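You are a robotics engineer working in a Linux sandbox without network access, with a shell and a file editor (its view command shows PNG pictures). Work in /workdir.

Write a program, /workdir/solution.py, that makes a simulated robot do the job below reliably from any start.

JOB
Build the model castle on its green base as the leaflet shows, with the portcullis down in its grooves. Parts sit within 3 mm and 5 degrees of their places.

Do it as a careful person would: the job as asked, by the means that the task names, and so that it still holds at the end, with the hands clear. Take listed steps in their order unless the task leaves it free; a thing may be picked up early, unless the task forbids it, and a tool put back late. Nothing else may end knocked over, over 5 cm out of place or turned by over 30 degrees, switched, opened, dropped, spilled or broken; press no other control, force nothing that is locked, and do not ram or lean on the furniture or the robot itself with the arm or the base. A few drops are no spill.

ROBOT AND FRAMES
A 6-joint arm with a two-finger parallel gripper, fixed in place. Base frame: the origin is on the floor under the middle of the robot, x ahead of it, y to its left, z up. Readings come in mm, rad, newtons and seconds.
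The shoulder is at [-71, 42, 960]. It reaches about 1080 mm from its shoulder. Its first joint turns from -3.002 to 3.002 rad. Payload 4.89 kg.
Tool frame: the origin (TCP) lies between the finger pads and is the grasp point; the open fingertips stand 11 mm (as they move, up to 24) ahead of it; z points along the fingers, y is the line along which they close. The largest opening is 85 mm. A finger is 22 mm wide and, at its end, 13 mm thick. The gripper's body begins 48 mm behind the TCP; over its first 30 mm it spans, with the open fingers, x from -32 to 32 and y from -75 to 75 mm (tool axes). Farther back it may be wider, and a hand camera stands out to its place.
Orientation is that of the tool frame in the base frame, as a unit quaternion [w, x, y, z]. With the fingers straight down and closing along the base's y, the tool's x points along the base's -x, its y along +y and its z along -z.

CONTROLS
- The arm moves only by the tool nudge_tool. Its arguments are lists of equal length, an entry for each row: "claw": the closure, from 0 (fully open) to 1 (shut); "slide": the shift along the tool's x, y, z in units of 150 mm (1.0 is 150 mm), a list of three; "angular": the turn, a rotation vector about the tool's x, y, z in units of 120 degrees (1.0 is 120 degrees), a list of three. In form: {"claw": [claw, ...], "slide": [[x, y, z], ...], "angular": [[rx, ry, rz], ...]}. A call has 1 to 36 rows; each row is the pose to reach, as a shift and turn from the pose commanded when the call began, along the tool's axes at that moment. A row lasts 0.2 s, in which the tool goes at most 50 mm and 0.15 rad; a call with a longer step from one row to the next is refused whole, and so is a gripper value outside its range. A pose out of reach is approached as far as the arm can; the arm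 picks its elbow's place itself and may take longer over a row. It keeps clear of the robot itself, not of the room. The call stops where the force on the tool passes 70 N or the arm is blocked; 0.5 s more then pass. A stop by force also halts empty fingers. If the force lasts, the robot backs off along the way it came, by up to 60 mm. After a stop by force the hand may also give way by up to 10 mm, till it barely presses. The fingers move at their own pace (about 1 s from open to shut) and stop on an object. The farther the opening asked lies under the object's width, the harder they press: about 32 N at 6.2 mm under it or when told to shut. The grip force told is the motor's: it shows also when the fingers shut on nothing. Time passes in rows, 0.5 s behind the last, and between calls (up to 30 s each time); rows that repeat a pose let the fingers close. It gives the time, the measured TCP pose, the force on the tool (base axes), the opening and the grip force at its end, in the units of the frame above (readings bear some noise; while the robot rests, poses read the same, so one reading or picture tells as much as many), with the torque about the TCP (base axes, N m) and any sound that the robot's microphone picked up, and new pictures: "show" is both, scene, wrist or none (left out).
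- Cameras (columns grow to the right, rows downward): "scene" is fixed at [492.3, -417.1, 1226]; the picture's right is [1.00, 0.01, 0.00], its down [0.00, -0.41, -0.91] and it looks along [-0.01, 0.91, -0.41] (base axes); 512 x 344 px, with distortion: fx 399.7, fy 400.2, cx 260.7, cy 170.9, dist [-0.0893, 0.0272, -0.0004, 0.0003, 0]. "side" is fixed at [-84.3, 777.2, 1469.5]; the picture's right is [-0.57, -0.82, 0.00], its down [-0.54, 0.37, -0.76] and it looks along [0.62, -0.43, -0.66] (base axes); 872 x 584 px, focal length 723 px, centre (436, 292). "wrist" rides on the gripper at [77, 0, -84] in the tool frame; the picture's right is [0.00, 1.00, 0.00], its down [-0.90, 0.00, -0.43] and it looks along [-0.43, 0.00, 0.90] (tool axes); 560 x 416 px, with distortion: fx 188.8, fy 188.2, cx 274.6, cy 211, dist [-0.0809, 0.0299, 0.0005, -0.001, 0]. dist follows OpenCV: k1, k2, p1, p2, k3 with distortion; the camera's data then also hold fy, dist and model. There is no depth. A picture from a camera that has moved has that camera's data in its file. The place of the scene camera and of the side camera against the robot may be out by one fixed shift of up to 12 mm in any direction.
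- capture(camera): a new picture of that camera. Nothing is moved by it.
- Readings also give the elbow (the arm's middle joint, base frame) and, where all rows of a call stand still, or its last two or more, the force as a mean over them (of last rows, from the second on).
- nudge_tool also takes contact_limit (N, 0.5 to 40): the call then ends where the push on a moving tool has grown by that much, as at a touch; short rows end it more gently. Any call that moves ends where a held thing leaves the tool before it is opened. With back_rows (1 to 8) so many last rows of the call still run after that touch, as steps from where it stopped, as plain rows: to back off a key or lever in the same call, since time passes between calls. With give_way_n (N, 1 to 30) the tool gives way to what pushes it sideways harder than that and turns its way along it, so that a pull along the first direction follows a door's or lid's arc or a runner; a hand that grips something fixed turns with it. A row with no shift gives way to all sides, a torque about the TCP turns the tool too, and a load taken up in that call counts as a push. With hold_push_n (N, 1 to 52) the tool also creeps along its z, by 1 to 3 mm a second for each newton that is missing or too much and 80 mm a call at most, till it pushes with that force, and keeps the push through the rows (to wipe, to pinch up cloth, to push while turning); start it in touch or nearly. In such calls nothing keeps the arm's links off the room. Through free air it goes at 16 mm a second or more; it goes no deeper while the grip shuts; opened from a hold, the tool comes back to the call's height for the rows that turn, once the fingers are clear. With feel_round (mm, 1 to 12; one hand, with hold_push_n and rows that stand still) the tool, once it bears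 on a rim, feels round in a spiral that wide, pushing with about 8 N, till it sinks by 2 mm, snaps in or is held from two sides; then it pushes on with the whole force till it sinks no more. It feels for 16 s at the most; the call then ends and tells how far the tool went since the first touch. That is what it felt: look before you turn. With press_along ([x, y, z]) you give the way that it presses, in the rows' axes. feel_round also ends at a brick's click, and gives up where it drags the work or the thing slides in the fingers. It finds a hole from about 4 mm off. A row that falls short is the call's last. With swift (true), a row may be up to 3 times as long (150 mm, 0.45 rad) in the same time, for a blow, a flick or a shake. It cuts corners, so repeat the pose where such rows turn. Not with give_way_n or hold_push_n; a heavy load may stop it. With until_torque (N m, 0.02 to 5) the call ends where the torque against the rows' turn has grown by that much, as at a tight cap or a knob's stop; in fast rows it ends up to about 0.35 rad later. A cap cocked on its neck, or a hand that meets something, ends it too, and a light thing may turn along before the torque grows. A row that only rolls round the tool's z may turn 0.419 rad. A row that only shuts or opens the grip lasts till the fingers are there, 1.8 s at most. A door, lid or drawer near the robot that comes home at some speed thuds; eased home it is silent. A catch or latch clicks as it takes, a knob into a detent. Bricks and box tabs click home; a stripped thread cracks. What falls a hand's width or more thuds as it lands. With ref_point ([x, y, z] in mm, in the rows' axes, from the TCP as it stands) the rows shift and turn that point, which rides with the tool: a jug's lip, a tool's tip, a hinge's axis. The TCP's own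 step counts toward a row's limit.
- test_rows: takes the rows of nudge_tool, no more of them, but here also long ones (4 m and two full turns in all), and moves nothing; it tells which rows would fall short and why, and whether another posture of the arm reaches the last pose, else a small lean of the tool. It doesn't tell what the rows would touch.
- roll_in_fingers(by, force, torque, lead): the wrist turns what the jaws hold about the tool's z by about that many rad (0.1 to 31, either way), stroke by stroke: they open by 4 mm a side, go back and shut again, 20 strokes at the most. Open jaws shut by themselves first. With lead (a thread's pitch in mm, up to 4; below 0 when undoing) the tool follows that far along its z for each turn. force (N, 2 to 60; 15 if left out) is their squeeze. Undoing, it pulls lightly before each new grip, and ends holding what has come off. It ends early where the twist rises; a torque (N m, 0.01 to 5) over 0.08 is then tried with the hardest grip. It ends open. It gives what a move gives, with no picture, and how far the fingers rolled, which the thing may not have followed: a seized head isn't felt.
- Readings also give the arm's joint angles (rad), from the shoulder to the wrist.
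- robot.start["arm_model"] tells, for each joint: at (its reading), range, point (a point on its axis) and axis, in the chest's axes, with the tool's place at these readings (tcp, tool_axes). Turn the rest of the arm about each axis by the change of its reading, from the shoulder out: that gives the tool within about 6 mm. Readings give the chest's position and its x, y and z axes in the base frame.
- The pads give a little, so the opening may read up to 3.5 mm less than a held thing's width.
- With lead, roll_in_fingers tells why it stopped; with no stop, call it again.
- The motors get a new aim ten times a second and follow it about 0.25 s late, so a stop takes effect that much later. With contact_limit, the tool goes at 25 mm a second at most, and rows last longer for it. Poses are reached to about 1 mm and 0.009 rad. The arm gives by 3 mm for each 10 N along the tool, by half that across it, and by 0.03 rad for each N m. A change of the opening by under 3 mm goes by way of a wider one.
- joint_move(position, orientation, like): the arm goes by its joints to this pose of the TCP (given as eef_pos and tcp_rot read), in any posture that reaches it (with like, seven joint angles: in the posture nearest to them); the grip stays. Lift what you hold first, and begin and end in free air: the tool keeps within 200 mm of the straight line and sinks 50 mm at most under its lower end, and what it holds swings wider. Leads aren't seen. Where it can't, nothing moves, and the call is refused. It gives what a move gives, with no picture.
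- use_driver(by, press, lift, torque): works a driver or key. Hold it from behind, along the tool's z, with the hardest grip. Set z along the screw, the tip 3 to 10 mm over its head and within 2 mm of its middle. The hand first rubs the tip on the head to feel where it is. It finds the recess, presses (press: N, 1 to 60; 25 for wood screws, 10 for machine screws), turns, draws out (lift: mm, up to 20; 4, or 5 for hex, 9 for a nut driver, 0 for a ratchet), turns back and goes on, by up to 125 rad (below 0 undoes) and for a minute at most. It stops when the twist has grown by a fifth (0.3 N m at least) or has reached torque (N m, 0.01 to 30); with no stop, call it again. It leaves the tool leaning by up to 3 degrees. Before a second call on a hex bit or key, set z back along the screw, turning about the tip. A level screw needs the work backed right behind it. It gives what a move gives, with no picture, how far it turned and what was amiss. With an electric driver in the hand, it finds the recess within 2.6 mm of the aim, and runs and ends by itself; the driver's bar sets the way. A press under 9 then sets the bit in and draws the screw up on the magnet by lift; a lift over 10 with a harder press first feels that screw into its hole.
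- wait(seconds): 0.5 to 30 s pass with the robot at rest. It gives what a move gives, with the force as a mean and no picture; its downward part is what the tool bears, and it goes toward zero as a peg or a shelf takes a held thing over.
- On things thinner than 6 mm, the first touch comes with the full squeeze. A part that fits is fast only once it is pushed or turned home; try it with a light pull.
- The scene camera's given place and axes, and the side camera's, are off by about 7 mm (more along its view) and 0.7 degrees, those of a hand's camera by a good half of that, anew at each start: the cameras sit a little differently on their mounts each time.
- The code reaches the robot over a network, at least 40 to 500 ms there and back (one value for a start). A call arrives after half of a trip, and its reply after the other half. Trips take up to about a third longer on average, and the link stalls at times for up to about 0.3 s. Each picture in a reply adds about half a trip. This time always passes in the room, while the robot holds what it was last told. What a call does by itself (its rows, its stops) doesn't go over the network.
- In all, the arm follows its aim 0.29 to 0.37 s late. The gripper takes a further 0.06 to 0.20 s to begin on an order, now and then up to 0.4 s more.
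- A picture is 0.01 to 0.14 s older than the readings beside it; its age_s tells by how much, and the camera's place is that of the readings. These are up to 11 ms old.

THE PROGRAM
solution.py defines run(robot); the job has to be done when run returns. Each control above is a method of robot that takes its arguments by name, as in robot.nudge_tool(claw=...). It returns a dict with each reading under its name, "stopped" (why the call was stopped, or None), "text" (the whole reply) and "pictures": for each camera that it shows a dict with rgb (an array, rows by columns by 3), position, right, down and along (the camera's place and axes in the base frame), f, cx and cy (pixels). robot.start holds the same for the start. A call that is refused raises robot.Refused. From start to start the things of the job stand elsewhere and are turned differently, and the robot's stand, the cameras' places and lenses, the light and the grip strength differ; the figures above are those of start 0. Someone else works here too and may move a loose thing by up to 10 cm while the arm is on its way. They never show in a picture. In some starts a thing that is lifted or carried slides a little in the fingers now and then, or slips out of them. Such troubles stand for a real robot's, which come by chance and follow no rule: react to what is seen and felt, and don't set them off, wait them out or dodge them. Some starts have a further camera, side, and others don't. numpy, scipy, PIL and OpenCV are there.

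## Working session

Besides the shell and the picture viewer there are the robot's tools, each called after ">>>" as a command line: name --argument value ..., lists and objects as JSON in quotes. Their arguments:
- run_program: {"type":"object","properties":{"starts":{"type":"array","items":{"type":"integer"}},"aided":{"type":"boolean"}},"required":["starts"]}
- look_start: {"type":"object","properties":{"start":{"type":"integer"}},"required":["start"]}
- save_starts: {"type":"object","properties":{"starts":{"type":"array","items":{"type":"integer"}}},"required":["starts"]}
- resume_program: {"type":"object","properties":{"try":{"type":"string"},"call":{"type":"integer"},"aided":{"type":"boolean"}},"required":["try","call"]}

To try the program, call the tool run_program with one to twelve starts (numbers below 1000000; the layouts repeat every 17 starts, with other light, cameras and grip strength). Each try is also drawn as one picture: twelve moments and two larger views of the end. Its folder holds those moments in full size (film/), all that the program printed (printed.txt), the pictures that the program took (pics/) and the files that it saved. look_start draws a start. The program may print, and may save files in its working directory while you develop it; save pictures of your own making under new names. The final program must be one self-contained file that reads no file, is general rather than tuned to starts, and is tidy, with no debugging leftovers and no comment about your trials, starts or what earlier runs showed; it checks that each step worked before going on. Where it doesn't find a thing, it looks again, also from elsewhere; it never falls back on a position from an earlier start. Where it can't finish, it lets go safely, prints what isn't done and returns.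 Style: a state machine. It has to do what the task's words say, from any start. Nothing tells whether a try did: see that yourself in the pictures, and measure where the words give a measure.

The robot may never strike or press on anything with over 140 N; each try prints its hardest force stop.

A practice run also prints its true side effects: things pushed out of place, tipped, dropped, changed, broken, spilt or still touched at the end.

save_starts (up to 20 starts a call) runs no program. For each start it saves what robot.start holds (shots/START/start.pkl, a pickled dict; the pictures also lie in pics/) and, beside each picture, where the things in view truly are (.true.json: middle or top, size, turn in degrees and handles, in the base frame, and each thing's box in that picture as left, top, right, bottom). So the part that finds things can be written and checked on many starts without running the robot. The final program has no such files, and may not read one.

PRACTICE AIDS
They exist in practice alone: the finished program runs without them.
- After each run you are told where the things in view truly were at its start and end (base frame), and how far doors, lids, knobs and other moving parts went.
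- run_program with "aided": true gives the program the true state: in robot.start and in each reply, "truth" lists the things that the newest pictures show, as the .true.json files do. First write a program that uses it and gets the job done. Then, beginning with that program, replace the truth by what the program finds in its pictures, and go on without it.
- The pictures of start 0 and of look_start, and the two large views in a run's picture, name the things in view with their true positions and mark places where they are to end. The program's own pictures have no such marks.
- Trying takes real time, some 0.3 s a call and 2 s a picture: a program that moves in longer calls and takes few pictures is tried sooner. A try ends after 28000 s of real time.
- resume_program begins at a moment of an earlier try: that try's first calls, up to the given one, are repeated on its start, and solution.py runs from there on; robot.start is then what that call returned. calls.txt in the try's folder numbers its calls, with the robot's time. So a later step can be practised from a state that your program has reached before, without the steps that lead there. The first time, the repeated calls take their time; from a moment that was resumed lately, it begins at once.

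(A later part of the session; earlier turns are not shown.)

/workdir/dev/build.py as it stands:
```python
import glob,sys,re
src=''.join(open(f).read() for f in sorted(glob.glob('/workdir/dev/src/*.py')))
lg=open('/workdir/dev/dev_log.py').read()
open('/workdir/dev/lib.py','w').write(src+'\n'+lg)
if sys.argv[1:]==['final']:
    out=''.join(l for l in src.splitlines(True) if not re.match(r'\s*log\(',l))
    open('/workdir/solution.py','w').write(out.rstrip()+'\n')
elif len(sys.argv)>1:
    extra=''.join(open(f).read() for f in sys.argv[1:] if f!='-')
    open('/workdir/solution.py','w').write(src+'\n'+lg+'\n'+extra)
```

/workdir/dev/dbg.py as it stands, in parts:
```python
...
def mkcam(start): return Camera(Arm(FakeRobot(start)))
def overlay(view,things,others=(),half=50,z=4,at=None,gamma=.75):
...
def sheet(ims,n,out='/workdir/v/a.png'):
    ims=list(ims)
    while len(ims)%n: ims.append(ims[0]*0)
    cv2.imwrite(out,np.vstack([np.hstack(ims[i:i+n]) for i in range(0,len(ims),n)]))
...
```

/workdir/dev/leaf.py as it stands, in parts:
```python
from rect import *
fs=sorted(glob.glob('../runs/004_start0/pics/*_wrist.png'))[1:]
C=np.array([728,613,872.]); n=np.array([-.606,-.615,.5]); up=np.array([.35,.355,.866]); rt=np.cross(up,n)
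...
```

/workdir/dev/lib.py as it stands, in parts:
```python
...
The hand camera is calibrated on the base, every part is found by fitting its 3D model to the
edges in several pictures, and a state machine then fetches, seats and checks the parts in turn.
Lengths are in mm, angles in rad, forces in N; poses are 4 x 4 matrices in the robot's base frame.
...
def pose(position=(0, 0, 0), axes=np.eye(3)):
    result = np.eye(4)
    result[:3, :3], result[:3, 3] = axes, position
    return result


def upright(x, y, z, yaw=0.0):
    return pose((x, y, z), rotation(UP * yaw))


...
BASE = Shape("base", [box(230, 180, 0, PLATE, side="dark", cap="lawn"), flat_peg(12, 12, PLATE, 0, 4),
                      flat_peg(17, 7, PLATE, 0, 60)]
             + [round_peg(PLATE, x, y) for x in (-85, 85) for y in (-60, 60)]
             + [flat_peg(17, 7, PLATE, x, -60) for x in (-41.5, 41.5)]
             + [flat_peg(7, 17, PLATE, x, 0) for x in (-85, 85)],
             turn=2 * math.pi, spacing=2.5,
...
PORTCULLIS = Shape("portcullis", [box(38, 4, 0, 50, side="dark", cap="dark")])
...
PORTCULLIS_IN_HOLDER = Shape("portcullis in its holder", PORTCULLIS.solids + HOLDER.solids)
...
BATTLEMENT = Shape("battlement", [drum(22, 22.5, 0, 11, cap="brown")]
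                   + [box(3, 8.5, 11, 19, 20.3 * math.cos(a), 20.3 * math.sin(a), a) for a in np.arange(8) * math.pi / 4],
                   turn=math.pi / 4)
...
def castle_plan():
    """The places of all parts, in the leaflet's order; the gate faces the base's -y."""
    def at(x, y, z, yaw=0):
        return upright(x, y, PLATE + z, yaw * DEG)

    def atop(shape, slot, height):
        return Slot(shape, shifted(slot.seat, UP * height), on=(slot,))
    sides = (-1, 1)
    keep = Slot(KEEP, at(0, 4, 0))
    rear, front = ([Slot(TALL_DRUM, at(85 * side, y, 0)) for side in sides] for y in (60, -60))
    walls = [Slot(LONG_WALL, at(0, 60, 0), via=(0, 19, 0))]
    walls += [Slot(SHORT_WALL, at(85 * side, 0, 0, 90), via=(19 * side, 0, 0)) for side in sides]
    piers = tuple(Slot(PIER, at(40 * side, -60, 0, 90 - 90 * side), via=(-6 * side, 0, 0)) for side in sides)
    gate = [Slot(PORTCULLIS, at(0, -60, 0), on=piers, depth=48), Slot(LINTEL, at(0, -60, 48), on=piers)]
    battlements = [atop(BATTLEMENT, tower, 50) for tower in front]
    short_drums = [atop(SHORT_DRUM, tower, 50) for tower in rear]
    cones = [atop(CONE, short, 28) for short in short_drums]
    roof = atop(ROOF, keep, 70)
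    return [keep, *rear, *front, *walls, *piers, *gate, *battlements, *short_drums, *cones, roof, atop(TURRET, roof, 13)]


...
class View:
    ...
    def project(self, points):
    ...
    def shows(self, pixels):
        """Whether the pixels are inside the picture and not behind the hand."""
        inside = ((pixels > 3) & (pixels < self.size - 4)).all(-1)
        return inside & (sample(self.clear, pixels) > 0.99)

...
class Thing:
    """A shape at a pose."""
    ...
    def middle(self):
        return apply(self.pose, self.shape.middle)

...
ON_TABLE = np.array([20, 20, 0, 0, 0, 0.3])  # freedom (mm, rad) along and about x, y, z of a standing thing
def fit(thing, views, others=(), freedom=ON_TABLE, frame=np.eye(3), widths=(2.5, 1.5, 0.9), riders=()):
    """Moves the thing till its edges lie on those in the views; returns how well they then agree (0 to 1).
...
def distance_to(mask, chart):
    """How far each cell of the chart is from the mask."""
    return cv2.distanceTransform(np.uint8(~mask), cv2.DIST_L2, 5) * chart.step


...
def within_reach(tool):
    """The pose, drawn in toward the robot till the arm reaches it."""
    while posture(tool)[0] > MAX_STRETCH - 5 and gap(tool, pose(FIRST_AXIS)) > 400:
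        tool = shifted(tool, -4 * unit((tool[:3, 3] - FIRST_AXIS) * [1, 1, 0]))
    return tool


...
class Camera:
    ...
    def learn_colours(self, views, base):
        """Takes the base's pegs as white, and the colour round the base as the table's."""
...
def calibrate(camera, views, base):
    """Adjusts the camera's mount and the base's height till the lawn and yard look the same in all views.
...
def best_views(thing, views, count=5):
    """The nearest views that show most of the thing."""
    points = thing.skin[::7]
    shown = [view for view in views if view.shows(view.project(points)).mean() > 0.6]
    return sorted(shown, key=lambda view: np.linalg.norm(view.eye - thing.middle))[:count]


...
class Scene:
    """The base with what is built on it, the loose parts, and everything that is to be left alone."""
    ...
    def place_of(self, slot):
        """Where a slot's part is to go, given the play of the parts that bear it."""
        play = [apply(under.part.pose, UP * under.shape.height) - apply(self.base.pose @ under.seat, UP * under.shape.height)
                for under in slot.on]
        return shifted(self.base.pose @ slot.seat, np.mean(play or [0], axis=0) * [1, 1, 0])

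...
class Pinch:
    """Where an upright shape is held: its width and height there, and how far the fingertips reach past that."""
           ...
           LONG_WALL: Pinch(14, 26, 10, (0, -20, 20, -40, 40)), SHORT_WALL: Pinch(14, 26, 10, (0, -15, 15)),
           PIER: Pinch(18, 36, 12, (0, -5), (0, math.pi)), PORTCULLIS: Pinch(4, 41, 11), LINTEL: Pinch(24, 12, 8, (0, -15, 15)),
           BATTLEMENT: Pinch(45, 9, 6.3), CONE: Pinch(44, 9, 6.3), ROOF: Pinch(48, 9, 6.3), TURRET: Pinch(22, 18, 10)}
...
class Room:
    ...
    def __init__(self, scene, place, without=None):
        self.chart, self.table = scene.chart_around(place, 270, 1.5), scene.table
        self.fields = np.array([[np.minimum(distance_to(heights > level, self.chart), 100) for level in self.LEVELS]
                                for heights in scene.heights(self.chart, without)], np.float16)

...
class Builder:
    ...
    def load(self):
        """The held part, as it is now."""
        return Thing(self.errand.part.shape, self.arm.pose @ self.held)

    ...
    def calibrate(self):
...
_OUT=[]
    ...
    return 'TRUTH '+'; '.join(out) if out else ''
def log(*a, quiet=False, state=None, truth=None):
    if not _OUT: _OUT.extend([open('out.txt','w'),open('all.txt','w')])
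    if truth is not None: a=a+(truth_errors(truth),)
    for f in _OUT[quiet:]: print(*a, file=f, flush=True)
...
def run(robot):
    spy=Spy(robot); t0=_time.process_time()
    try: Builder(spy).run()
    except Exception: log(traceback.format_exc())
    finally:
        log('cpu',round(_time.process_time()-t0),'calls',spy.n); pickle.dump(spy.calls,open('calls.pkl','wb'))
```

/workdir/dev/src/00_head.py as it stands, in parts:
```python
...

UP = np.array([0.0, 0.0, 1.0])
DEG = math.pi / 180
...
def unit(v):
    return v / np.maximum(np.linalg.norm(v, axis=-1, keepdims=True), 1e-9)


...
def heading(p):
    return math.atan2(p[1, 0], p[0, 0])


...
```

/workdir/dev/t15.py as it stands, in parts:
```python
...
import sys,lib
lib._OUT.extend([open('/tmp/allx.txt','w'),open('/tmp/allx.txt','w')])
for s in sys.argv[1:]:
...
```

```bash
cd /workdir/dev; cat > ed.py <<'E'
def sub(f,a,b):
    f='/workdir/dev/src/'+next(n for n in sorted(__import__('os').listdir('/workdir/dev/src')) if n.startswith(f))
    s=open(f).read(); assert a in s,(f,a); open(f,'w').write(s.replace(a,b,1))
def cut(f,a,b,new):
    f='/workdir/dev/src/'+next(n for n in sorted(__import__('os').listdir('/workdir/dev/src')) if n.startswith(f))
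    s=open(f).read(); i=s.index(a); j=s.index(b,i+1) if b else len(s); open(f,'w').write(s[:i]+new+s[j:])
E
python3 - <<'E'
from ed import *
sub('60','np.mean(play or [0], axis=0) * [1, 1, 0]','sum(play) / max(len(play), 1) * LEVEL')
sub('00','UP = np.array([0.0, 0.0, 1.0])','UP, LEVEL = np.array([0.0, 0.0, 1.0]), np.array([1.0, 1.0, 0.0])')
E
sed -i 's/\* \[1, 1, 0\]/* LEVEL/g' src/*.py; python3 build.py -; (python3 t15.py 19 > /tmp/o1.txt 2>&1 &  python3 t15.py 31 > /tmp/o2.txt 2>&1; wait); cat /tmp/o1.txt /tmp/o2.txt
```

```text
/workdir/dev/lib.py:519: RuntimeWarning: overflow encountered in multiply
  return cv2.distanceTransform(np.uint8(~mask), cv2.DIST_L2, 5) * chart.step
== 19
keep        cost 5.4 pick 2.7 m11 place 2.7 m11 lean 0 way 170 132 t 0.5 0.5
tall drum   cost 5.3 pick 2.7 m11 place 2.7 m11 lean 0 way 141 110 t 1.8 0.5
tall drum   cost 5.3 pick 2.7 m11 place 2.7 m11 lean 0 way 123 104 t 1.5 0.6
tall drum   cost 5.3 pick 2.7 m11 place 2.7 m11 lean 0 way 123 129 t 1.1 0.6
tall drum   cost 5.4 pick 2.7 m11 place 2.7 m11 lean 0 way 130 127 t 0.8 0.6
long wall   cost 9.7 pick 4.6 m8 place 3.7 m8 lean 0 way 123 138 t 0.7 0.5
short wall  cost 5.6 pick 3.0 m11 place 2.7 m11 lean 0 way 127 127 t 0.6 0.5
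short wall  cost 5.7 pick 3.0 m11 place 2.7 m11 lean 0 way 134 129 t 0.5 0.5
gate pier   cost 6.8 pick 2.7 m11 place 3.0 m11 lean 16 way 128 140 t 0.7 0.7
gate pier NO [253. 379.  28.]
portcullis  cost 7.0 pick 2.8 m11 place 4.2 m8 lean 0 way 126 144 t 0.6 0.6
lintel      cost 6.5 pick 2.8 m11 place 3.7 m11 lean 0 way 133 139 t 0.6 0.6
battlement  cost 5.3 pick 2.7 m11 place 2.7 m11 lean 0 way 154 133 t 0.9 0.6
battlement  cost 5.5 pick 2.8 m11 place 2.7 m11 lean 0 way 153 133 t 0.6 0.6
short drum  cost 5.3 pick 2.7 m11 place 2.7 m11 lean 0 way 153 137 t 1.4 0.6
short drum  cost 5.4 pick 2.7 m11 place 2.7 m11 lean 0 way 160 143 t 1.0 0.7
cone roof   cost 5.3 pick 2.7 m11 place 2.7 m11 lean 0 way 160 158 t 1.5 0.7
cone roof   cost 5.3 pick 2.7 m11 place 2.7 m11 lean 0 way 181 158 t 0.9 0.7
keep roof   cost 5.3 pick 2.7 m11 place 2.7 m11 lean 0 way 181 149 t 0.5 0.6
turret      cost 5.3 pick 2.7 m11 place 2.7 m11 lean 0 way 177 187 t 1.2 0.7
/workdir/dev/lib.py:519: RuntimeWarning: overflow encountered in multiply
  return cv2.distanceTransform(np.uint8(~mask), cv2.DIST_L2, 5) * chart.step
== 31
keep        cost 5.3 pick 2.7 m11 place 2.7 m11 lean 0 way 170 134 t 0.5 0.5
tall drum   cost 5.3 pick 2.7 m11 place 2.7 m11 lean 0 way 141 116 t 1.6 0.6
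tall drum   cost 5.3 pick 2.7 m11 place 2.7 m11 lean 0 way 123 110 t 1.2 0.5
tall drum   cost 5.3 pick 2.7 m11 place 2.7 m11 lean 0 way 123 111 t 1.0 0.6
tall drum   cost 11.4 pick 6.5 m8 place 2.7 m11 lean 32 way 149 106 t 0.7 0.7
long wall   cost 7.9 pick 2.8 m11 place 3.7 m8 lean 0 way 127 130 t 0.7 0.5
short wall  cost 5.4 pick 2.7 m11 place 2.7 m11 lean 0 way 128 125 t 0.7 0.5
short wall  cost 5.5 pick 2.8 m11 place 2.7 m11 lean 0 way 135 129 t 0.5 0.5
gate pier   cost 6.8 pick 2.7 m11 place 3.1 m11 lean 16 way 135 139 t 0.7 0.7
gate pier   cost 6.8 pick 2.7 m11 place 3.0 m11 lean 16 way 135 139 t 0.6 0.7
portcullis  cost 7.1 pick 2.8 m11 place 4.3 m8 lean 0 way 130 144 t 0.5 0.6
lintel      cost 6.5 pick 2.8 m11 place 3.7 m11 lean 0 way 133 140 t 0.6 0.6
battlement  cost 5.4 pick 2.7 m11 place 2.7 m11 lean 0 way 155 133 t 0.9 0.6
battlement  cost 5.4 pick 2.7 m11 place 2.7 m11 lean 0 way 153 133 t 0.6 0.6
short drum  cost 5.3 pick 2.7 m11 place 2.7 m11 lean 0 way 153 137 t 1.3 0.7
short drum  cost 5.3 pick 2.7 m11 place 2.7 m11 lean 0 way 160 137 t 1.0 0.7
cone roof   cost 5.3 pick 2.7 m11 place 2.7 m11 lean 0 way 160 158 t 1.4 0.7
cone roof   cost 5.3 pick 2.7 m11 place 2.7 m11 lean 0 way 181 158 t 0.9 0.7
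keep roof   cost 5.5 pick 2.8 m11 place 2.7 m11 lean 0 way 181 150 t 0.6 0.6
turret      cost 5.3 pick 2.7 m11 place 2.7 m11 lean 0 way 173 171 t 1.3 0.7
```

```bash
cd /workdir/dev; python3 - <<'E'
from ed import *
sub('35','return cv2.distanceTransform(np.uint8(~mask), cv2.DIST_L2, 5) * chart.step','return np.minimum(cv2.distanceTransform(np.uint8(~mask), cv2.DIST_L2, 5), 500) * chart.step')
sub('65','np.minimum(distance_to(heights > level, self.chart), 100)','distance_to(heights > level, self.chart)')
sub('65','PIER: Pinch(18, 36, 12, (0, -5), (0, math.pi))','PIER: Pinch(18, 37, 11, (0, -5, 5), (0, math.pi))')
sub('20','via=(-6 * side, 0, 0)','via=(-4 * side, 0, 0)')
E
python3 build.py -; python3 t15.py 31 | grep pier
```

```text
gate pier   cost 6.2 pick 2.7 m11 place 3.3 m11 lean 0 way 134 142 t 0.9 0.7
gate pier   cost 6.2 pick 2.7 m11 place 3.3 m11 lean 0 way 134 142 t 0.6 0.6
```

>>> run_program --starts '[0,23,25]' --aided true

```text
start 0: the program ran to its end; ended at 779 s after 371 calls; force stops 0; side effects: none; picture: runs/010_start0/film.png
truly, at the start (base frame, mm): castle base middle [484.0, 357.0, 752.0], turned -45.0 degrees; tall tower drum middle [426.0, 617.0, 768.0], turned 33.0 degrees; tall tower drum middle [485.0, 646.0, 768.0], turned 38.0 degrees; tall tower drum middle [748.0, 376.0, 768.0], turned -28.0 degrees; tall tower drum middle [865.0, 380.0, 768.0], turned -141.0 degrees; short tower drum middle [393.0, 702.0, 757.0], turned 90.0 degrees; red cone roof middle [427.0, 527.0, 761.0], turned 54.0 degrees; round battlement middle [258.0, 478.0, 749.0], turned 45.0 degrees; short castle wall middle [361.0, 564.0, 761.0], turned -163.0 degrees; gate pier middle [510.0, 573.0, 767.0], turned 31.0 degrees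; short tower drum middle [740.0, 274.0, 757.0], turned -39.0 degrees; red cone roof middle [681.0, 330.0, 761.0], turned -146.0 degrees; round battlement middle [565.0, 198.0, 749.0], turned -162.0 degrees; short castle wall middle [693.0, 190.0, 761.0], turned 54.0 degrees; gate pier middle [662.0, 240.0, 767.0], turned -34.0 degrees; long castle wall middle [600.0, 588.0, 761.0], turned 138.0 degrees
truly, at the end (base frame, mm): castle base middle [484.0, 357.0, 752.0], turned -45.0 degrees; tall tower drum middle [382.0, 375.0, 786.0], turned 18.0 degrees; tall tower drum middle [467.0, 460.0, 786.0], turned 23.0 degrees; tall tower drum middle [587.0, 340.0, 786.0], turned -28.0 degrees; tall tower drum middle [502.0, 255.0, 786.0], turned 175.0 degrees; short tower drum middle [393.0, 702.0, 757.0], turned 90.0 degrees; red cone roof middle [427.0, 527.0, 761.0], turned 54.0 degrees; round battlement middle [258.0, 478.0, 749.0], turned 45.0 degrees; short castle wall middle [424.0, 418.0, 779.0], turned -135.0 degrees; gate pier middle [414.0, 343.0, 785.0], turned 135.0 degrees; short tower drum middle [740.0, 274.0, 757.0], turned -39.0 degrees; red cone roof middle [681.0, 330.0, 761.0], turned -146.0 degrees; round battlement middle [565.0, 198.0, 749.0], turned -162.0 degrees; short castle wall middle [544.0, 297.0, 779.0], turned 45.0 degrees; gate pier middle [470.0, 287.0, 785.0], turned -45.0 degrees; long castle wall middle [527.0, 400.0, 779.0], turned -45.0 degrees
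Stopped, since I could not go to the part. Not built in: battlement, battlement, short drum, short drum, cone roof, cone roof, keep roof, turret

start 23: the program ran to its end; ended at 572 s after 289 calls; force stops 0; side effects: none; picture: runs/010_start23/film.png
truly, at the start (base frame, mm): castle base middle [430.0, 388.0, 752.0], turned -39.0 degrees; tall tower drum middle [444.0, 696.0, 768.0], turned -91.0 degrees; tall tower drum middle [345.0, 691.0, 768.0], turned -137.0 degrees; tall tower drum middle [829.0, 394.0, 768.0], turned -49.0 degrees; tall tower drum middle [752.0, 431.0, 768.0], turned 142.0 degrees; short tower drum middle [408.0, 781.0, 757.0], turned -145.0 degrees; red cone roof middle [394.0, 632.0, 761.0], turned -43.0 degrees; round battlement middle [259.0, 470.0, 749.0], turned 174.0 degrees; short castle wall middle [278.0, 585.0, 761.0], turned -136.0 degrees; gate pier middle [632.0, 552.0, 767.0], turned 125.0 degrees; short tower drum middle [627.0, 296.0, 757.0], turned 130.0 degrees; red cone roof middle [704.0, 333.0, 761.0], turned -176.0 degrees; round battlement middle [568.0, 159.0, 749.0], turned 169.0 degrees; short castle wall middle [605.0, 246.0, 761.0], turned 142.0 degrees; gate pier middle [525.0, 233.0, 767.0], turned 34.0 degrees; long castle wall middle [525.0, 615.0, 761.0], turned -37.0 degrees
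truly, at the end (base frame, mm): castle base middle [430.0, 388.0, 752.0], turned -39.0 degrees; tall tower drum middle [534.0, 380.0, 786.0], turned -149.0 degrees; tall tower drum middle [402.0, 488.0, 786.0], turned -138.0 degrees; tall tower drum middle [326.0, 396.0, 786.0], turned 11.0 degrees; tall tower drum middle [458.0, 287.0, 786.0], turned 99.0 degrees; short tower drum middle [408.0, 781.0, 757.0], turned -145.0 degrees; red cone roof middle [394.0, 632.0, 761.0], turned -43.0 degrees; round battlement middle [259.0, 470.0, 749.0], turned 174.0 degrees; short castle wall middle [364.0, 442.0, 779.0], turned -129.0 degrees; gate pier middle [423.0, 316.0, 785.0], turned -39.0 degrees; short tower drum middle [627.0, 296.0, 757.0], turned 130.0 degrees; red cone roof middle [704.0, 333.0, 761.0], turned -176.0 degrees; round battlement middle [568.0, 159.0, 749.0], turned 169.0 degrees; short castle wall middle [496.0, 334.0, 779.0], turned -129.0 degrees; gate pier middle [361.0, 367.0, 785.0], turned 141.0 degrees; long castle wall middle [468.0, 435.0, 779.0], turned -39.0 degrees
Stopped, since the portcullis does not sit right. Not built in: lintel, battlement, battlement, short drum, short drum, cone roof, cone roof, keep roof, turret

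start 25: the program ran to its end; ended at 849 s after 618 calls; force stops 0; side effects: none; picture: runs/010_start25/film.png
truly, at the start (base frame, mm): castle base middle [554.0, 425.0, 752.0], turned -50.0 degrees; tall tower drum middle [494.0, 691.0, 768.0], turned 132.0 degrees; tall tower drum middle [532.0, 743.0, 768.0], turned -161.0 degrees; tall tower drum middle [802.0, 498.0, 768.0], turned 129.0 degrees; tall tower drum middle [890.0, 437.0, 768.0], turned 58.0 degrees; short tower drum middle [429.0, 847.0, 757.0], turned 128.0 degrees; red cone roof middle [590.0, 706.0, 761.0], turned -144.0 degrees; round battlement middle [370.0, 592.0, 749.0], turned 34.0 degrees; short castle wall middle [399.0, 652.0, 761.0], turned -39.0 degrees; gate pier middle [364.0, 514.0, 767.0], turned 43.0 degrees; short tower drum middle [831.0, 325.0, 757.0], turned -127.0 degrees; red cone roof middle [744.0, 362.0, 761.0], turned -138.0 degrees; round battlement middle [718.0, 229.0, 749.0], turned -16.0 degrees; short castle wall middle [786.0, 287.0, 761.0], turned 125.0 degrees; gate pier middle [767.0, 553.0, 767.0], turned -172.0 degrees; long castle wall middle [689.0, 634.0, 761.0], turned -49.0 degrees
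truly, at the end (base frame, mm): castle base middle [555.0, 424.0, 752.0], turned -50.0 degrees; tall tower drum middle [547.0, 528.0, 786.0], turned 118.0 degrees; tall tower drum middle [655.0, 397.0, 786.0], turned 163.0 degrees; tall tower drum middle [455.0, 451.0, 786.0], turned -158.0 degrees; tall tower drum middle [563.0, 321.0, 786.0], turned 58.0 degrees; short tower drum middle [429.0, 847.0, 757.0], turned 128.0 degrees; red cone roof middle [590.0, 706.0, 761.0], turned -144.0 degrees; round battlement middle [370.0, 592.0, 749.0], turned 34.0 degrees; short castle wall middle [399.0, 652.0, 761.0], turned -39.0 degrees; gate pier middle [364.0, 514.0, 767.0], turned 43.0 degrees; short tower drum middle [831.0, 325.0, 757.0], turned -127.0 degrees; red cone roof middle [744.0, 362.0, 761.0], turned -138.0 degrees; round battlement middle [718.0, 229.0, 749.0], turned -16.0 degrees; short castle wall middle [786.0, 287.0, 761.0], turned 125.0 degrees; gate pier middle [767.0, 553.0, 767.0], turned -172.0 degrees; long castle wall middle [601.0, 463.0, 779.0], turned 129.0 degrees
Stopped, since I could not carry the part to its place. Not built in: long wall, short wall, short wall, gate pier, gate pier, portcullis, lintel, battlement, battlement, short drum, short drum, cone roof, cone roof, keep roof, turret
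```

```bash
cd /workdir/runs; head -60 010_start0/out.txt | cut -c1-150; echo ...; grep -n "PLAN" 010_start0/out.txt | tr '\n' ' '
```

```text
[0] 0s LOCATE None
  base [485. 358. 740.] -45 0.94
[4] 5s CALIBRATE None
  calibrated 0.97 0.87 [484.4 357.2 740.1] -45.0
[11] 28s SURVEY None
  survey 3 20 
[32] 70s PLAN None
  errand [ 24. 229.   0.] cost 5.4 open 64 lean 0
[32] 70s APPROACH keep
  follow 0.87 0.4 0.9 col 0.95 bare 0.0
[34] 103s GRASP keep
  follow 0.86 0.6 1.0 col 0.94 bare 0.0
  closed 42.0 42 [-0.2 -0.1 -0.8] [-0.2  0.6  0.4]
[43] 115s CARRY keep
  in hand 0.86 [ 0.6 -0.1  0.4] [-0.   0.7 -0. ] 0.86 [ 0.6 -0.1  0.5] [-0.   0.7  0. ]
  castle 0.88 [0.1 0.1] 0.0
[45] 121s SEAT keep
  in hand 0.83 [ 0.3 -0.  -0.3] [0.  0.1 0.1] 0.83 [ 0.4 -0.1 -0.4] [0.1 0.1 0.2]
  castle 0.87 [0.  0.2] -0.0
  over [ 0.1 -0.2  8.5] None
  press [-0.1 -0.6  0. ] [-0.2 -0.2  0.4] stop
[53] 131s RELEASE keep
  castle 0.87 [-0.1 -0.2] 0.0
  placed 0.88 [ 0.  -0.1  0. ] 0.4 
[56] 135s PLAN keep
  errand [-204.  205.    0.] cost 5.3 open 62 lean 0
[56] 135s APPROACH tall drum
  follow 0.89 0.1 0.0 col 0.92 bare 0.0
[57] 141s GRASP tall drum
  follow 0.86 0.3 0.2 col 0.9 bare 0.0
  closed 39.6 40 [ 0.4 -0.4 -0.3] [ 0.5 -0.2 -0.4]
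[66] 154s CARRY tall drum
  in hand 0.88 [-0.1  0.2  0.5] [-0.2  0.3  0. ] 0.88 [-0.2  0.2  0.7] [-0.3  0.3  0.1]
  castle 0.85 [0.1 0.6] -0.1
[68] 158s SEAT tall drum
  in hand 0.85 [-0.3 -0.1  0.2] [-0.  -0.1  0. ] 0.85 [-0.4 -0.1  0.2] [-0.  -0.2  0.1]
  castle 0.83 [0.  0.2] 0.1
  over [-0.9 -0.2  8.2] None
  press [ 0.1 -0.4 -0.4] [ 0.2  1.5 -0.6] stop
[78] 170s RELEASE tall drum
  castle 0.86 [-0.2 -0.3] 0.0
  placed 0.89 [-0.2 -0.7 -0.2] 0.3 
[81] 175s PLAN tall drum
  errand [173. 200.   0.] cost 5.3 open 62 lean 0
[81] 175s APPROACH tall drum
  follow 0.89 0.3 0.3 col 0.91 bare 0.0
[82] 180s GRASP tall drum
  follow 0.85 0.3 0.3 col 0.88 bare 0.01
  closed 40.0 40 [0.3 0.2 0.1] [0.  0.4 0.5]
[93] 195s CARRY tall drum
  in hand 0.87 [0.3 0.  0.3] [-0.1  0.4 -0. ] 0.87 [0.3 0.  0.4] [-0.1  0.4 -0.3]
  castle 0.85 [ 0.4 -0.4] 0.0
[95] 199s SEAT tall drum
  in hand 0.86 [-0.4 -0.   0.2] [ 0.1 -0.2 -0. ] 0.86 [-0.5 -0.   0.4] [ 0.1 -0.3 -0.3]
  castle 0.84 [-0.2  0. ] 0.1
  over [0.1 0.  9.7] None
  press [-0.2 -0.5 -0.5] [1.1 0.3 0.7] stop
[101] 207s RELEASE tall drum
  castle 0.86 [0.2 0.1] -0.1
  placed 0.87 [-0.4 -0.7 -0.1] 0.1 
...
7:[32] 70s PLAN None 25:[56] 135s PLAN keep 43:[81] 175s PLAN tall drum 61:[104] 212s PLAN tall drum 79:[124] 246s PLAN tall drum 97:[141] 282s PLAN tall drum 115:[168] 331s PLAN long wall 133:[190] 368s PLAN short wall 151:[214] 408s PLAN short wall 169:[239] 451s PLAN gate pier 187:[260] 489s PLAN gate pier 209:[286] 530s PLAN portcullis 227:[307] 565s PLAN lintel 233:[314] 589s PLAN battlement 239:[321] 612s PLAN battlement 245:[328] 635s PLAN battlement 251:[335] 658s PLAN battlement 257:[342] 682s PLAN battlement 263:[349] 705s PLAN battlement 269:[356] 729s PLAN battlement 275:[363] 752s PLAN battlement 281:[370] 775s PLAN battlement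 
```

```bash
cd /workdir/runs; sed -n '187,240p' 010_start0/out.txt | cut -c1-130; tail -1 010_start0/out.txt; echo; tail -24 010_start23/out.txt | cut -c1-130; echo; sed -n '/SEAT long wall/,$p' 010_start25/out.txt | head -50 | cut -c1-130
```

```text
[260] 489s PLAN gate pier
  errand [-170.  -19.    0.] cost 8.5 open 26 lean 0
[260] 489s APPROACH portcullis
  follow 0.86 0.5 0.2 col 0.81 bare 0.0
[261] 493s GRASP portcullis
  follow 0.89 0.6 0.0 col 0.75 bare 0.0
  closed 4.3 4 [ 0.1 -0.3 -0.1] [-0.3 -0.4  0.2]
[268] 504s CARRY portcullis
  in hand 0.80 [-0.3 -0.  -0.1] [-0.  -0.1 -0.1] 0.81 [-3.4  0.1  3.4] [ -0.1 -15.9  -0.4]
  castle 0.81 [ 0.1 -0.1] 0.1
[270] 508s SEAT portcullis
  in hand 0.79 [-0.3  0.  -0.1] [-0.1 -0.1 -0. ] 0.79 [-0.1  0.  -1.2] [ 0.2 -2.6 -0.8]
  castle 0.81 [-0. -0.] -0.0
  over [ 0.2  0.6 49.1] None
  press [ 0.5  0.2 37.2] [-0.4  0.2  0. ] free
  press [ 0.6  0.7 25.1] [-0.4 -0.  -0.5] free
  press [ 0.5 -0.2 14.3] [1.  0.7 1.7] free
  press [0.3 0.3 1.6] [ 2.5 -0.1  0.7] free
  press [ 0.5 -0.4 -2.7] [ 2.5 -0.6  2. ] free
[283] 525s RELEASE portcullis
  castle 0.81 [-0.1 -0.1] -0.1
  placed 0.8 [-1.4 -0.2 -0.1] 1.1 
[286] 530s PLAN portcullis
  errand [ -8. 153.   0.] cost 7.0 open 46 lean 0
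[286] 530s APPROACH lintel
  follow 0.74 0.1 0.4 col 0.94 bare 0.0
[288] 536s GRASP lintel
  follow 0.8 0.1 0.2 col 0.84 bare 0.0
  closed 23.9 24 [-0.1 -0.6 -0.2] [0.5 0.1 0.7]
[297] 549s CARRY lintel
  in hand 0.83 [-0.3  0.  -0.3] [ 0.3 -0.7  0.1] 0.83 [-0.3 -0.1 -0.3] [ 0.5 -0.8  0.1]
  castle 0.79 [0.2 0.1] 0.1
[299] 553s SEAT lintel
  in hand 0.81 [ 0.1 -0.1  0.4] [0.1 0.5 0. ] 0.81 [ 0.1 -0.1  0.4] [0.2 0.5 0. ]
  castle 0.8 [0.1 0.2] 0.0
  over [-0.1 -0.2  9. ] None
  press [ 0.1 -0.   0.1] [-0.4 -0.4  0.3] stop
[304] 561s RELEASE lintel
  castle 0.78 [-0.2 -0.3] -0.1
  placed 0.66 [-0.1  0.   0.4] 0.4 
[307] 565s PLAN lintel
  errand [-245.  -75.    0.] cost 5.5 open 67 lean 0
[307] 565s APPROACH battlement
  follow 0.54 7.2 1.2 col 0.54 bare 0.07
[308] 572s SEARCH battlement
  search [] 
[314] 589s PLAN battlement
  errand [-245.  -75.    0.] cost 5.5 open 67 lean 0
[314] 589s APPROACH battlement
  follow 0.56 6.3 0.3 col 0.56 bare 0.05
[315] 595s SEARCH battlement
  search [] 
[321] 612s PLAN battlement
  errand [-245.  -75.    0.] cost 5.5 open 67 lean 0
cpu 99 calls 371

  placed 0.81 [ 0.  -0.2  0.7] 0.5 
[261] 520s PLAN gate pier
  errand [-184.   35.    0.] cost 7.3 open 26 lean 0
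[261] 520s APPROACH portcullis
  follow 0.82 0.3 0.0 col 0.52 bare 0.0
[263] 528s GRASP portcullis
  follow 0.91 0.5 0.0 col 0.52 bare 0.0
  closed 4.0 4 [-0.1 -0.4  0. ] [ 0.9 -0.6  0.2]
[270] 539s CARRY portcullis
  in hand 0.82 [-0.5 -0.  -0.2] [ 0.1 -0.2  0. ] 0.80 [ 17.1   0.1 -22.7] [ -1.  -14.9  -1.3]
  castle 0.81 [-0.1  0.1] 0.0
[273] 548s SEAT portcullis
  in hand 0.83 [-0.3  0.  -0.1] [-0.  -0.1  0. ] 0.86 [-5.9  0.7  6.1] [ -0.4 -22.8  -1.2]
  castle 0.8 [-0.   0.1] 0.0
  over [-0.  -0.6 50.2] None
  press [-0.3 -0.2 37.7] [-0.1  0.2  0.6] free
  press [ 0.3 -0.3 25.9] [ 0.4 -0.5 -0.4] free
  press [ 0.  -0.1 13.5] [ 0.8 -0.   1. ] free
  press [0.2 0.1 1.2] [-0.9 -0.3  0.1] free
[285] 565s RELEASE portcullis
  castle 0.8 [-0.3 -0.2] -0.1
  placed 0.73 [ 0.9 -4.4  0. ] 1.1 
[288] 569s GIVE_UP portcullis
cpu 70 calls 289

[180] 338s SEAT long wall
  in hand 0.78 [-0.1 -0.  -0.7] [ 0.3 -0.2  0. ] 0.78 [-0.1 -0.2 -0.7] [ 0.5 -0.2  0. ]
  castle 0.79 [0.1 0.2] -0.2
  over [-0.1  0.2  9. ] None
  press [-0.1  0.1  1.9] [ 0.1 -0.8  0.4] stop
  press [-0.1  0.3  1.8] [0.8 0.  1. ] stop
  press [-0.1  0.2  1.9] [0.  0.6 0.6] stop
  press [-0.   0.3  1.9] [0.3 0.2 1.3] stop
  press [0.1 0.3 1.9] [ 0.1 -0.1  0.9] stop
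  over [-0.5  1.   8.8] None
  press [-0.6  0.4  7.1] [ 0.3 -0.5 -1.6] stop
  over [-1.3  0.6  9.2] None
  press [-0.7  0.4  7.1] [ 0.4  0.3 -0.4] stop
  over [-1.  -0.9  8.4] None
  press [-0.4 -0.4  5.8] [ 0.7  0.8 -1.5] stop
  press [-0.5 -0.4  1.9] [0.9 0.3 0.2] stop
  press [-0.5 -0.4  1.9] [0.4 1.5 1.4] stop
  press [-0.5 -0.5  1.9] [0.9 1.3 0.9] stop
  press [-0.5 -0.5  2. ] [ 0.  -0.3  0.6] stop
  over [-0.  -1.3  8.3] None
  press [ 0.  -0.3  1.9] [-0.6  0.   1.2] stop
  press [ 0.1 -0.1  1.9] [ 0.2 -0.   0.4] stop
  press [ 0.  -0.2  1.9] [-0.4  1.4  0.9] stop
  press [ 0.  -0.2  1.9] [0.6 1.6 0.4] stop
  press [ 0.1 -0.1  1.9] [-0.3  0.3  0.1] stop
  over [ 1.4 -0.4  8.9] None
  press [0.3 0.3 5.6] [-3.2 -0.6 -3.3] stop
  press [0.3 0.3 5.2] [-3.2 -1.1 -0.6] stop
  press [0.5 0.3 3.4] [-3.1 -0.5 -2.9] stop
  press [0.4 0.4 2.3] [-4.8  0.7 -0.8] stop
  press [0.4 0.3 2.1] [-3.2 -1.9 -1. ] stop
  over [1.3 0.8 9. ] None
  press [1.  0.6 6.7] [ 0.6 -0.1 -0.8] stop
[241] 408s CARRY long wall
  in hand 0.75 [ 0.2 -0.2  0.5] [0.1 0.4 0.1] 0.75 [ 0.2 -0.2  0.5] [0.2 0.4 0. ]
  castle 0.84 [ 0.5 -0.4] 0.0
[243] 411s SEAT long wall
  in hand 0.78 [ 0.   0.  -0.5] [ 0.2 -0.  -0. ] 0.78 [ 0.  -0.1 -0.5] [ 0.3 -0.  -0. ]
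  castle 0.79 [0.  0.2] -0.2
  over [-0.1  0.9  9. ] None
  press [-0.4 -0.   6.6] [-0.1 -0.7 -0.8] stop
  over [-0.4 -0.   6.9] STOP
  press [0.1 0.1 1.7] [-0.   0.1 -1.4] stop
  press [ 0.1 -0.   1.7] [-0.5 -1.  -0.3] stop
  press [-0.  -0.   1.7] [-0.8  0.1  1.2] stop
  press [-0.   0.1  1.7] [-0.4  0.3  0.9] stop
  press [0.  0.  1.6] [0.5 0.2 0.4] stop
  over [-2.3 -0.8  9. ] None
  press [-2.2 -0.8  8.7] [ 2.7  0.3 -0.3] stop
  over [-0.3 -2.8  9.6] None
```

```bash
cd /workdir/dev; python3 - <<'E'
s=open('dev_log.py').read()
s=s.replace("    if truth is not None:","    if state is not None: snap(state,a[1])\n    if truth is not None:")
s=s.replace("def log(","""_SNAP=[]
def snap(job,name):
    sc,cam=job.scene,job.camera; T=lambda t:t and (t.shape.name,t.pose.copy())
    d=dict(n=job.robot.n,state=name,mount=cam.mount,white=cam.white,bare=cam.bare,held=job.held)
    if sc:
        d.update(origin=sc.chart.origin,base=sc.base.pose,built=[T(s.part) for s in sc.slots],loose=[T(t) for t in sc.loose],fixed=[T(t) for t in sc.fixed],
                 slot=job.slot and sc.slots.index(job.slot),part=job.errand and T(job.errand.part),pick=job.errand and job.errand.pick.tool,width=job.errand and job.errand.width)
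        if name=='PLAN' and not any('clutter' in x for x in _SNAP): d.update(clutter=sc.clutter.astype(np.uint8),top=sc.table_top.copy())
    _SNAP.append(d)
def log(""")
s=s.replace("pickle.dump(spy.calls,","pickle.dump((spy.calls,_SNAP),")
open('dev_log.py','w').write(s)
E
cat > rp.py <<'E'
from dbg import *
import lib,sys,os
from PIL import Image
lib._OUT.extend([sys.stdout,open('/tmp/allx.txt','w')])
SH={x.name:x for x in vars(lib).values() if isinstance(x,Shape)}
class Run:
    def __init__(s,name):
        s.dir=sorted(glob.glob(f'/workdir/runs/{name}'))[-1];d=pickle.load(open(s.dir+'/calls.pkl','rb'))
        s.calls,s.snaps=d if isinstance(d,tuple) else (d,[])
        s.files={};k=0;fs=sorted(glob.glob(s.dir+'/pics/*_wrist.png'))
        s.pics=[i for i,c in enumerate(s.calls) if 'wrist' in c[2]['pictures']]
        assert len(fs)==len(s.pics),(len(fs),len(s.pics))
        s.files=dict(zip(s.pics,fs));s.cam=mkcam(s.reply(0))
        if s.snaps: x=s.snaps[-1];s.cam.mount,s.cam.white,s.cam.bare=x['mount'],x['white'],x['bare']
    def reply(s,n):
        r=dict(s.calls[n][2])
        if n in s.files: r['pictures']={'wrist':dict(r['pictures']['wrist'],rgb=np.array(Image.open(s.files[n]).convert('RGB')))}
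        return r
    def view(s,n):
        n=max(i for i in s.pics if i<=n);r=s.reply(n);v=s.cam.view(r);v.rgb=r['pictures']['wrist']['rgb'];v.n=n;return v
    def snap(s,n): return [x for x in s.snaps if x['n']<=n][-1]
    def scene(s,n):
        x=s.snap(n);T=lambda t:t and Thing(SH[t[0]],t[1].copy())
        S=Scene(Thing(BASE,x['origin']@upright(520,180,0)));S.base.pose=x['base'].copy()
        for sl,t in zip(S.slots,x['built']): sl.part=T(t)
        S.loose=[T(t) for t in x['loose']];S.fixed=[T(t) for t in x['fixed']]
        c=[y for y in s.snaps if 'clutter' in y]
        if c: S.clutter,S.table_top=c[0]['clutter'].astype(np.float32),c[0]['top']
        S.part=T(x['part']);S.held=x['held'];S.slot=x['slot'] is not None and S.slots[x['slot']]
        S.loose=[S.part if S.part and np.allclose(t.pose,S.part.pose) else t for t in S.loose]
        return S
    def show(s,ns,cols=3,z=1):
        sheet([cv2.putText(cv2.resize(s.view(n).rgb[...,::-1].copy(),None,fx=z,fy=z,interpolation=cv2.INTER_CUBIC),str(s.view(n).n),(5,20),0,.7,(0,255,255),2) for n in ns],cols)
E
python3 build.py -; python3 - <<'E'
from rp import *
R=Run('010_start0');print([i for i in R.pics if 255<i<316])
ims=[]
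for n in (261,268,270,278,286,308):
    v=R.view(n);ims.append(cv2.resize((255*(v.rgb[60:330,140:420,::-1]/255.)**.7).astype(np.uint8),None,fx=2.2,fy=2.2,interpolation=cv2.INTER_CUBIC))
sheet(ims,3)
E
```

```text
[260, 261, 265, 270, 272, 286, 288, 294, 299, 302, 307, 308, 310, 311, 312, 313, 314, 315]
```

View /workdir/v/a.png

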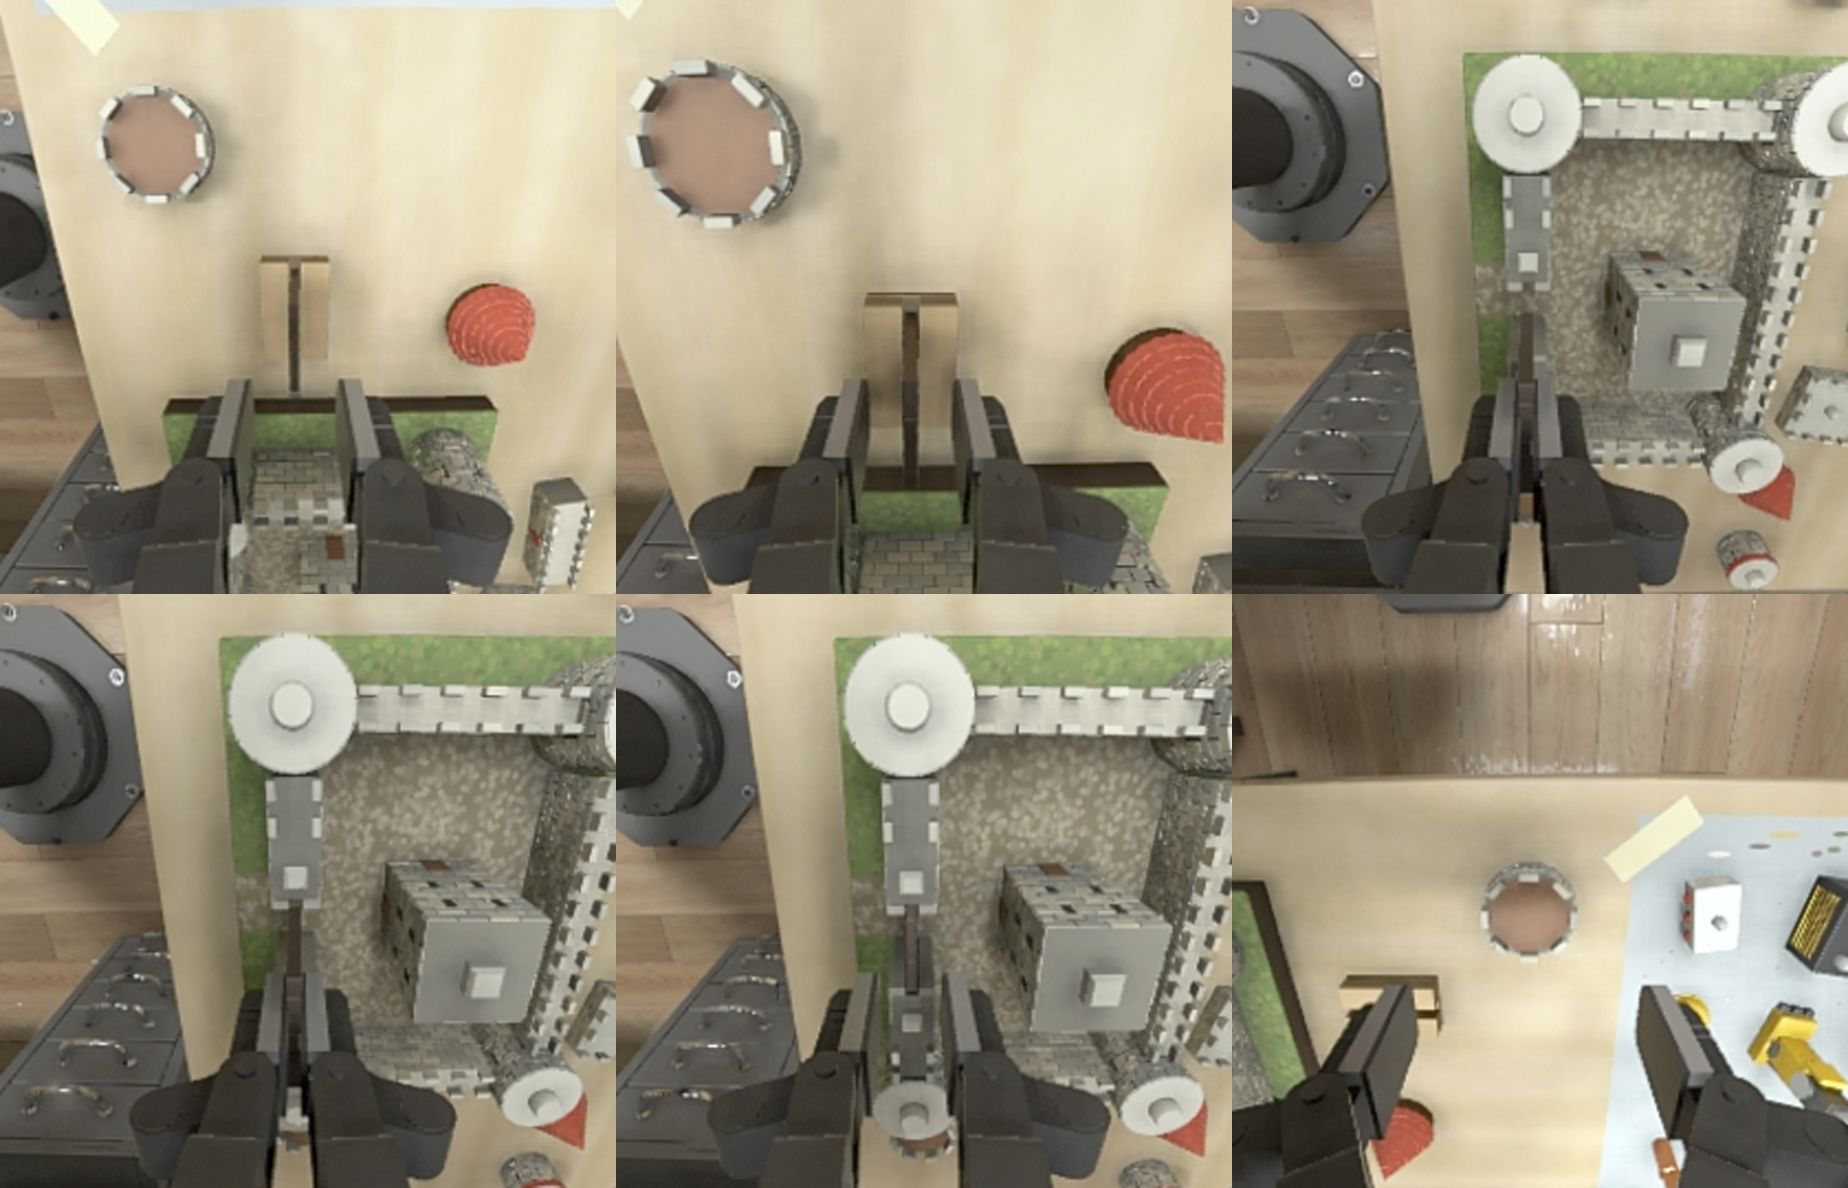

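```bash
cd /workdir/dev; python3 - <<'E'
from rp import *
ims=[]
R=Run('010_start0')
L,cam,b,V,C=load(23)
# calibrate run 010 offline
def cal(R):
    tr=R.calls[0][2]['truth'][0];b=Thing(BASE,upright(*tr['centre'][:2],740,tr['yaw']*DEG));V=[R.view(n) for n in R.pics if 4<n<=11]
    calibrate(R.cam,V,b);fit(b,V);R.cam.learn_colours(V,b);return b
b=cal(R)
V=[R.view(n) for n in R.pics if 11<n<=32]
t=Thing(BATTLEMENT,upright(258,478,740.1,45*DEG));print(fit(t,best_views(t,V)),t.pose[:3,3])
v=R.view(308);ims.append(overlay(v,[t],half=30,z=7));print(fit(t,[v],freedom=ON_TABLE/4),t.pose[:3,3]);ims.append(overlay(v,[t],half=30,z=7))
ims.append(overlay(v,[],half=30,z=7,at=t.middle))
p=Thing(PORTCULLIS_IN_HOLDER,b.pose@upright(-170,-19,0,0))
v=R.view(265);p.pose=upright(*p.pose[:3,3],heading(v.tool));print(fit(p,[v,R.view(261)]))
for v in sorted(V,key=lambda v:-abs(unit(v.eye-p.middle)@p.pose[:3,1])/np.linalg.norm(v.eye-p.middle))[:2]:
    ims.append(overlay(v,[],half=30,z=7,at=p.middle,gamma=.55))
ims.append(overlay(R.view(265),[],half=42,z=5,at=p.middle,gamma=.55))
g=Thing(PORTCULLIS,b.pose@upright(0,-60,18))
for n in (294,299,302,307,310,311,312,313,314):
    v=R.view(n)
    if v.shows(v.project(g.middle[None]))[0] and len(ims)<12: ims.append(overlay(v,[g] if n<303 else [],half=42,z=5,at=g.middle,gamma=.55))
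sheet(ims,4)
E
```

```text
0.7397240804302732 [258.36503776 477.35364536 740.1       ]
0.5414083794792534 [264.09795613 481.7015719  740.1       ]
0.8749172168694224
```

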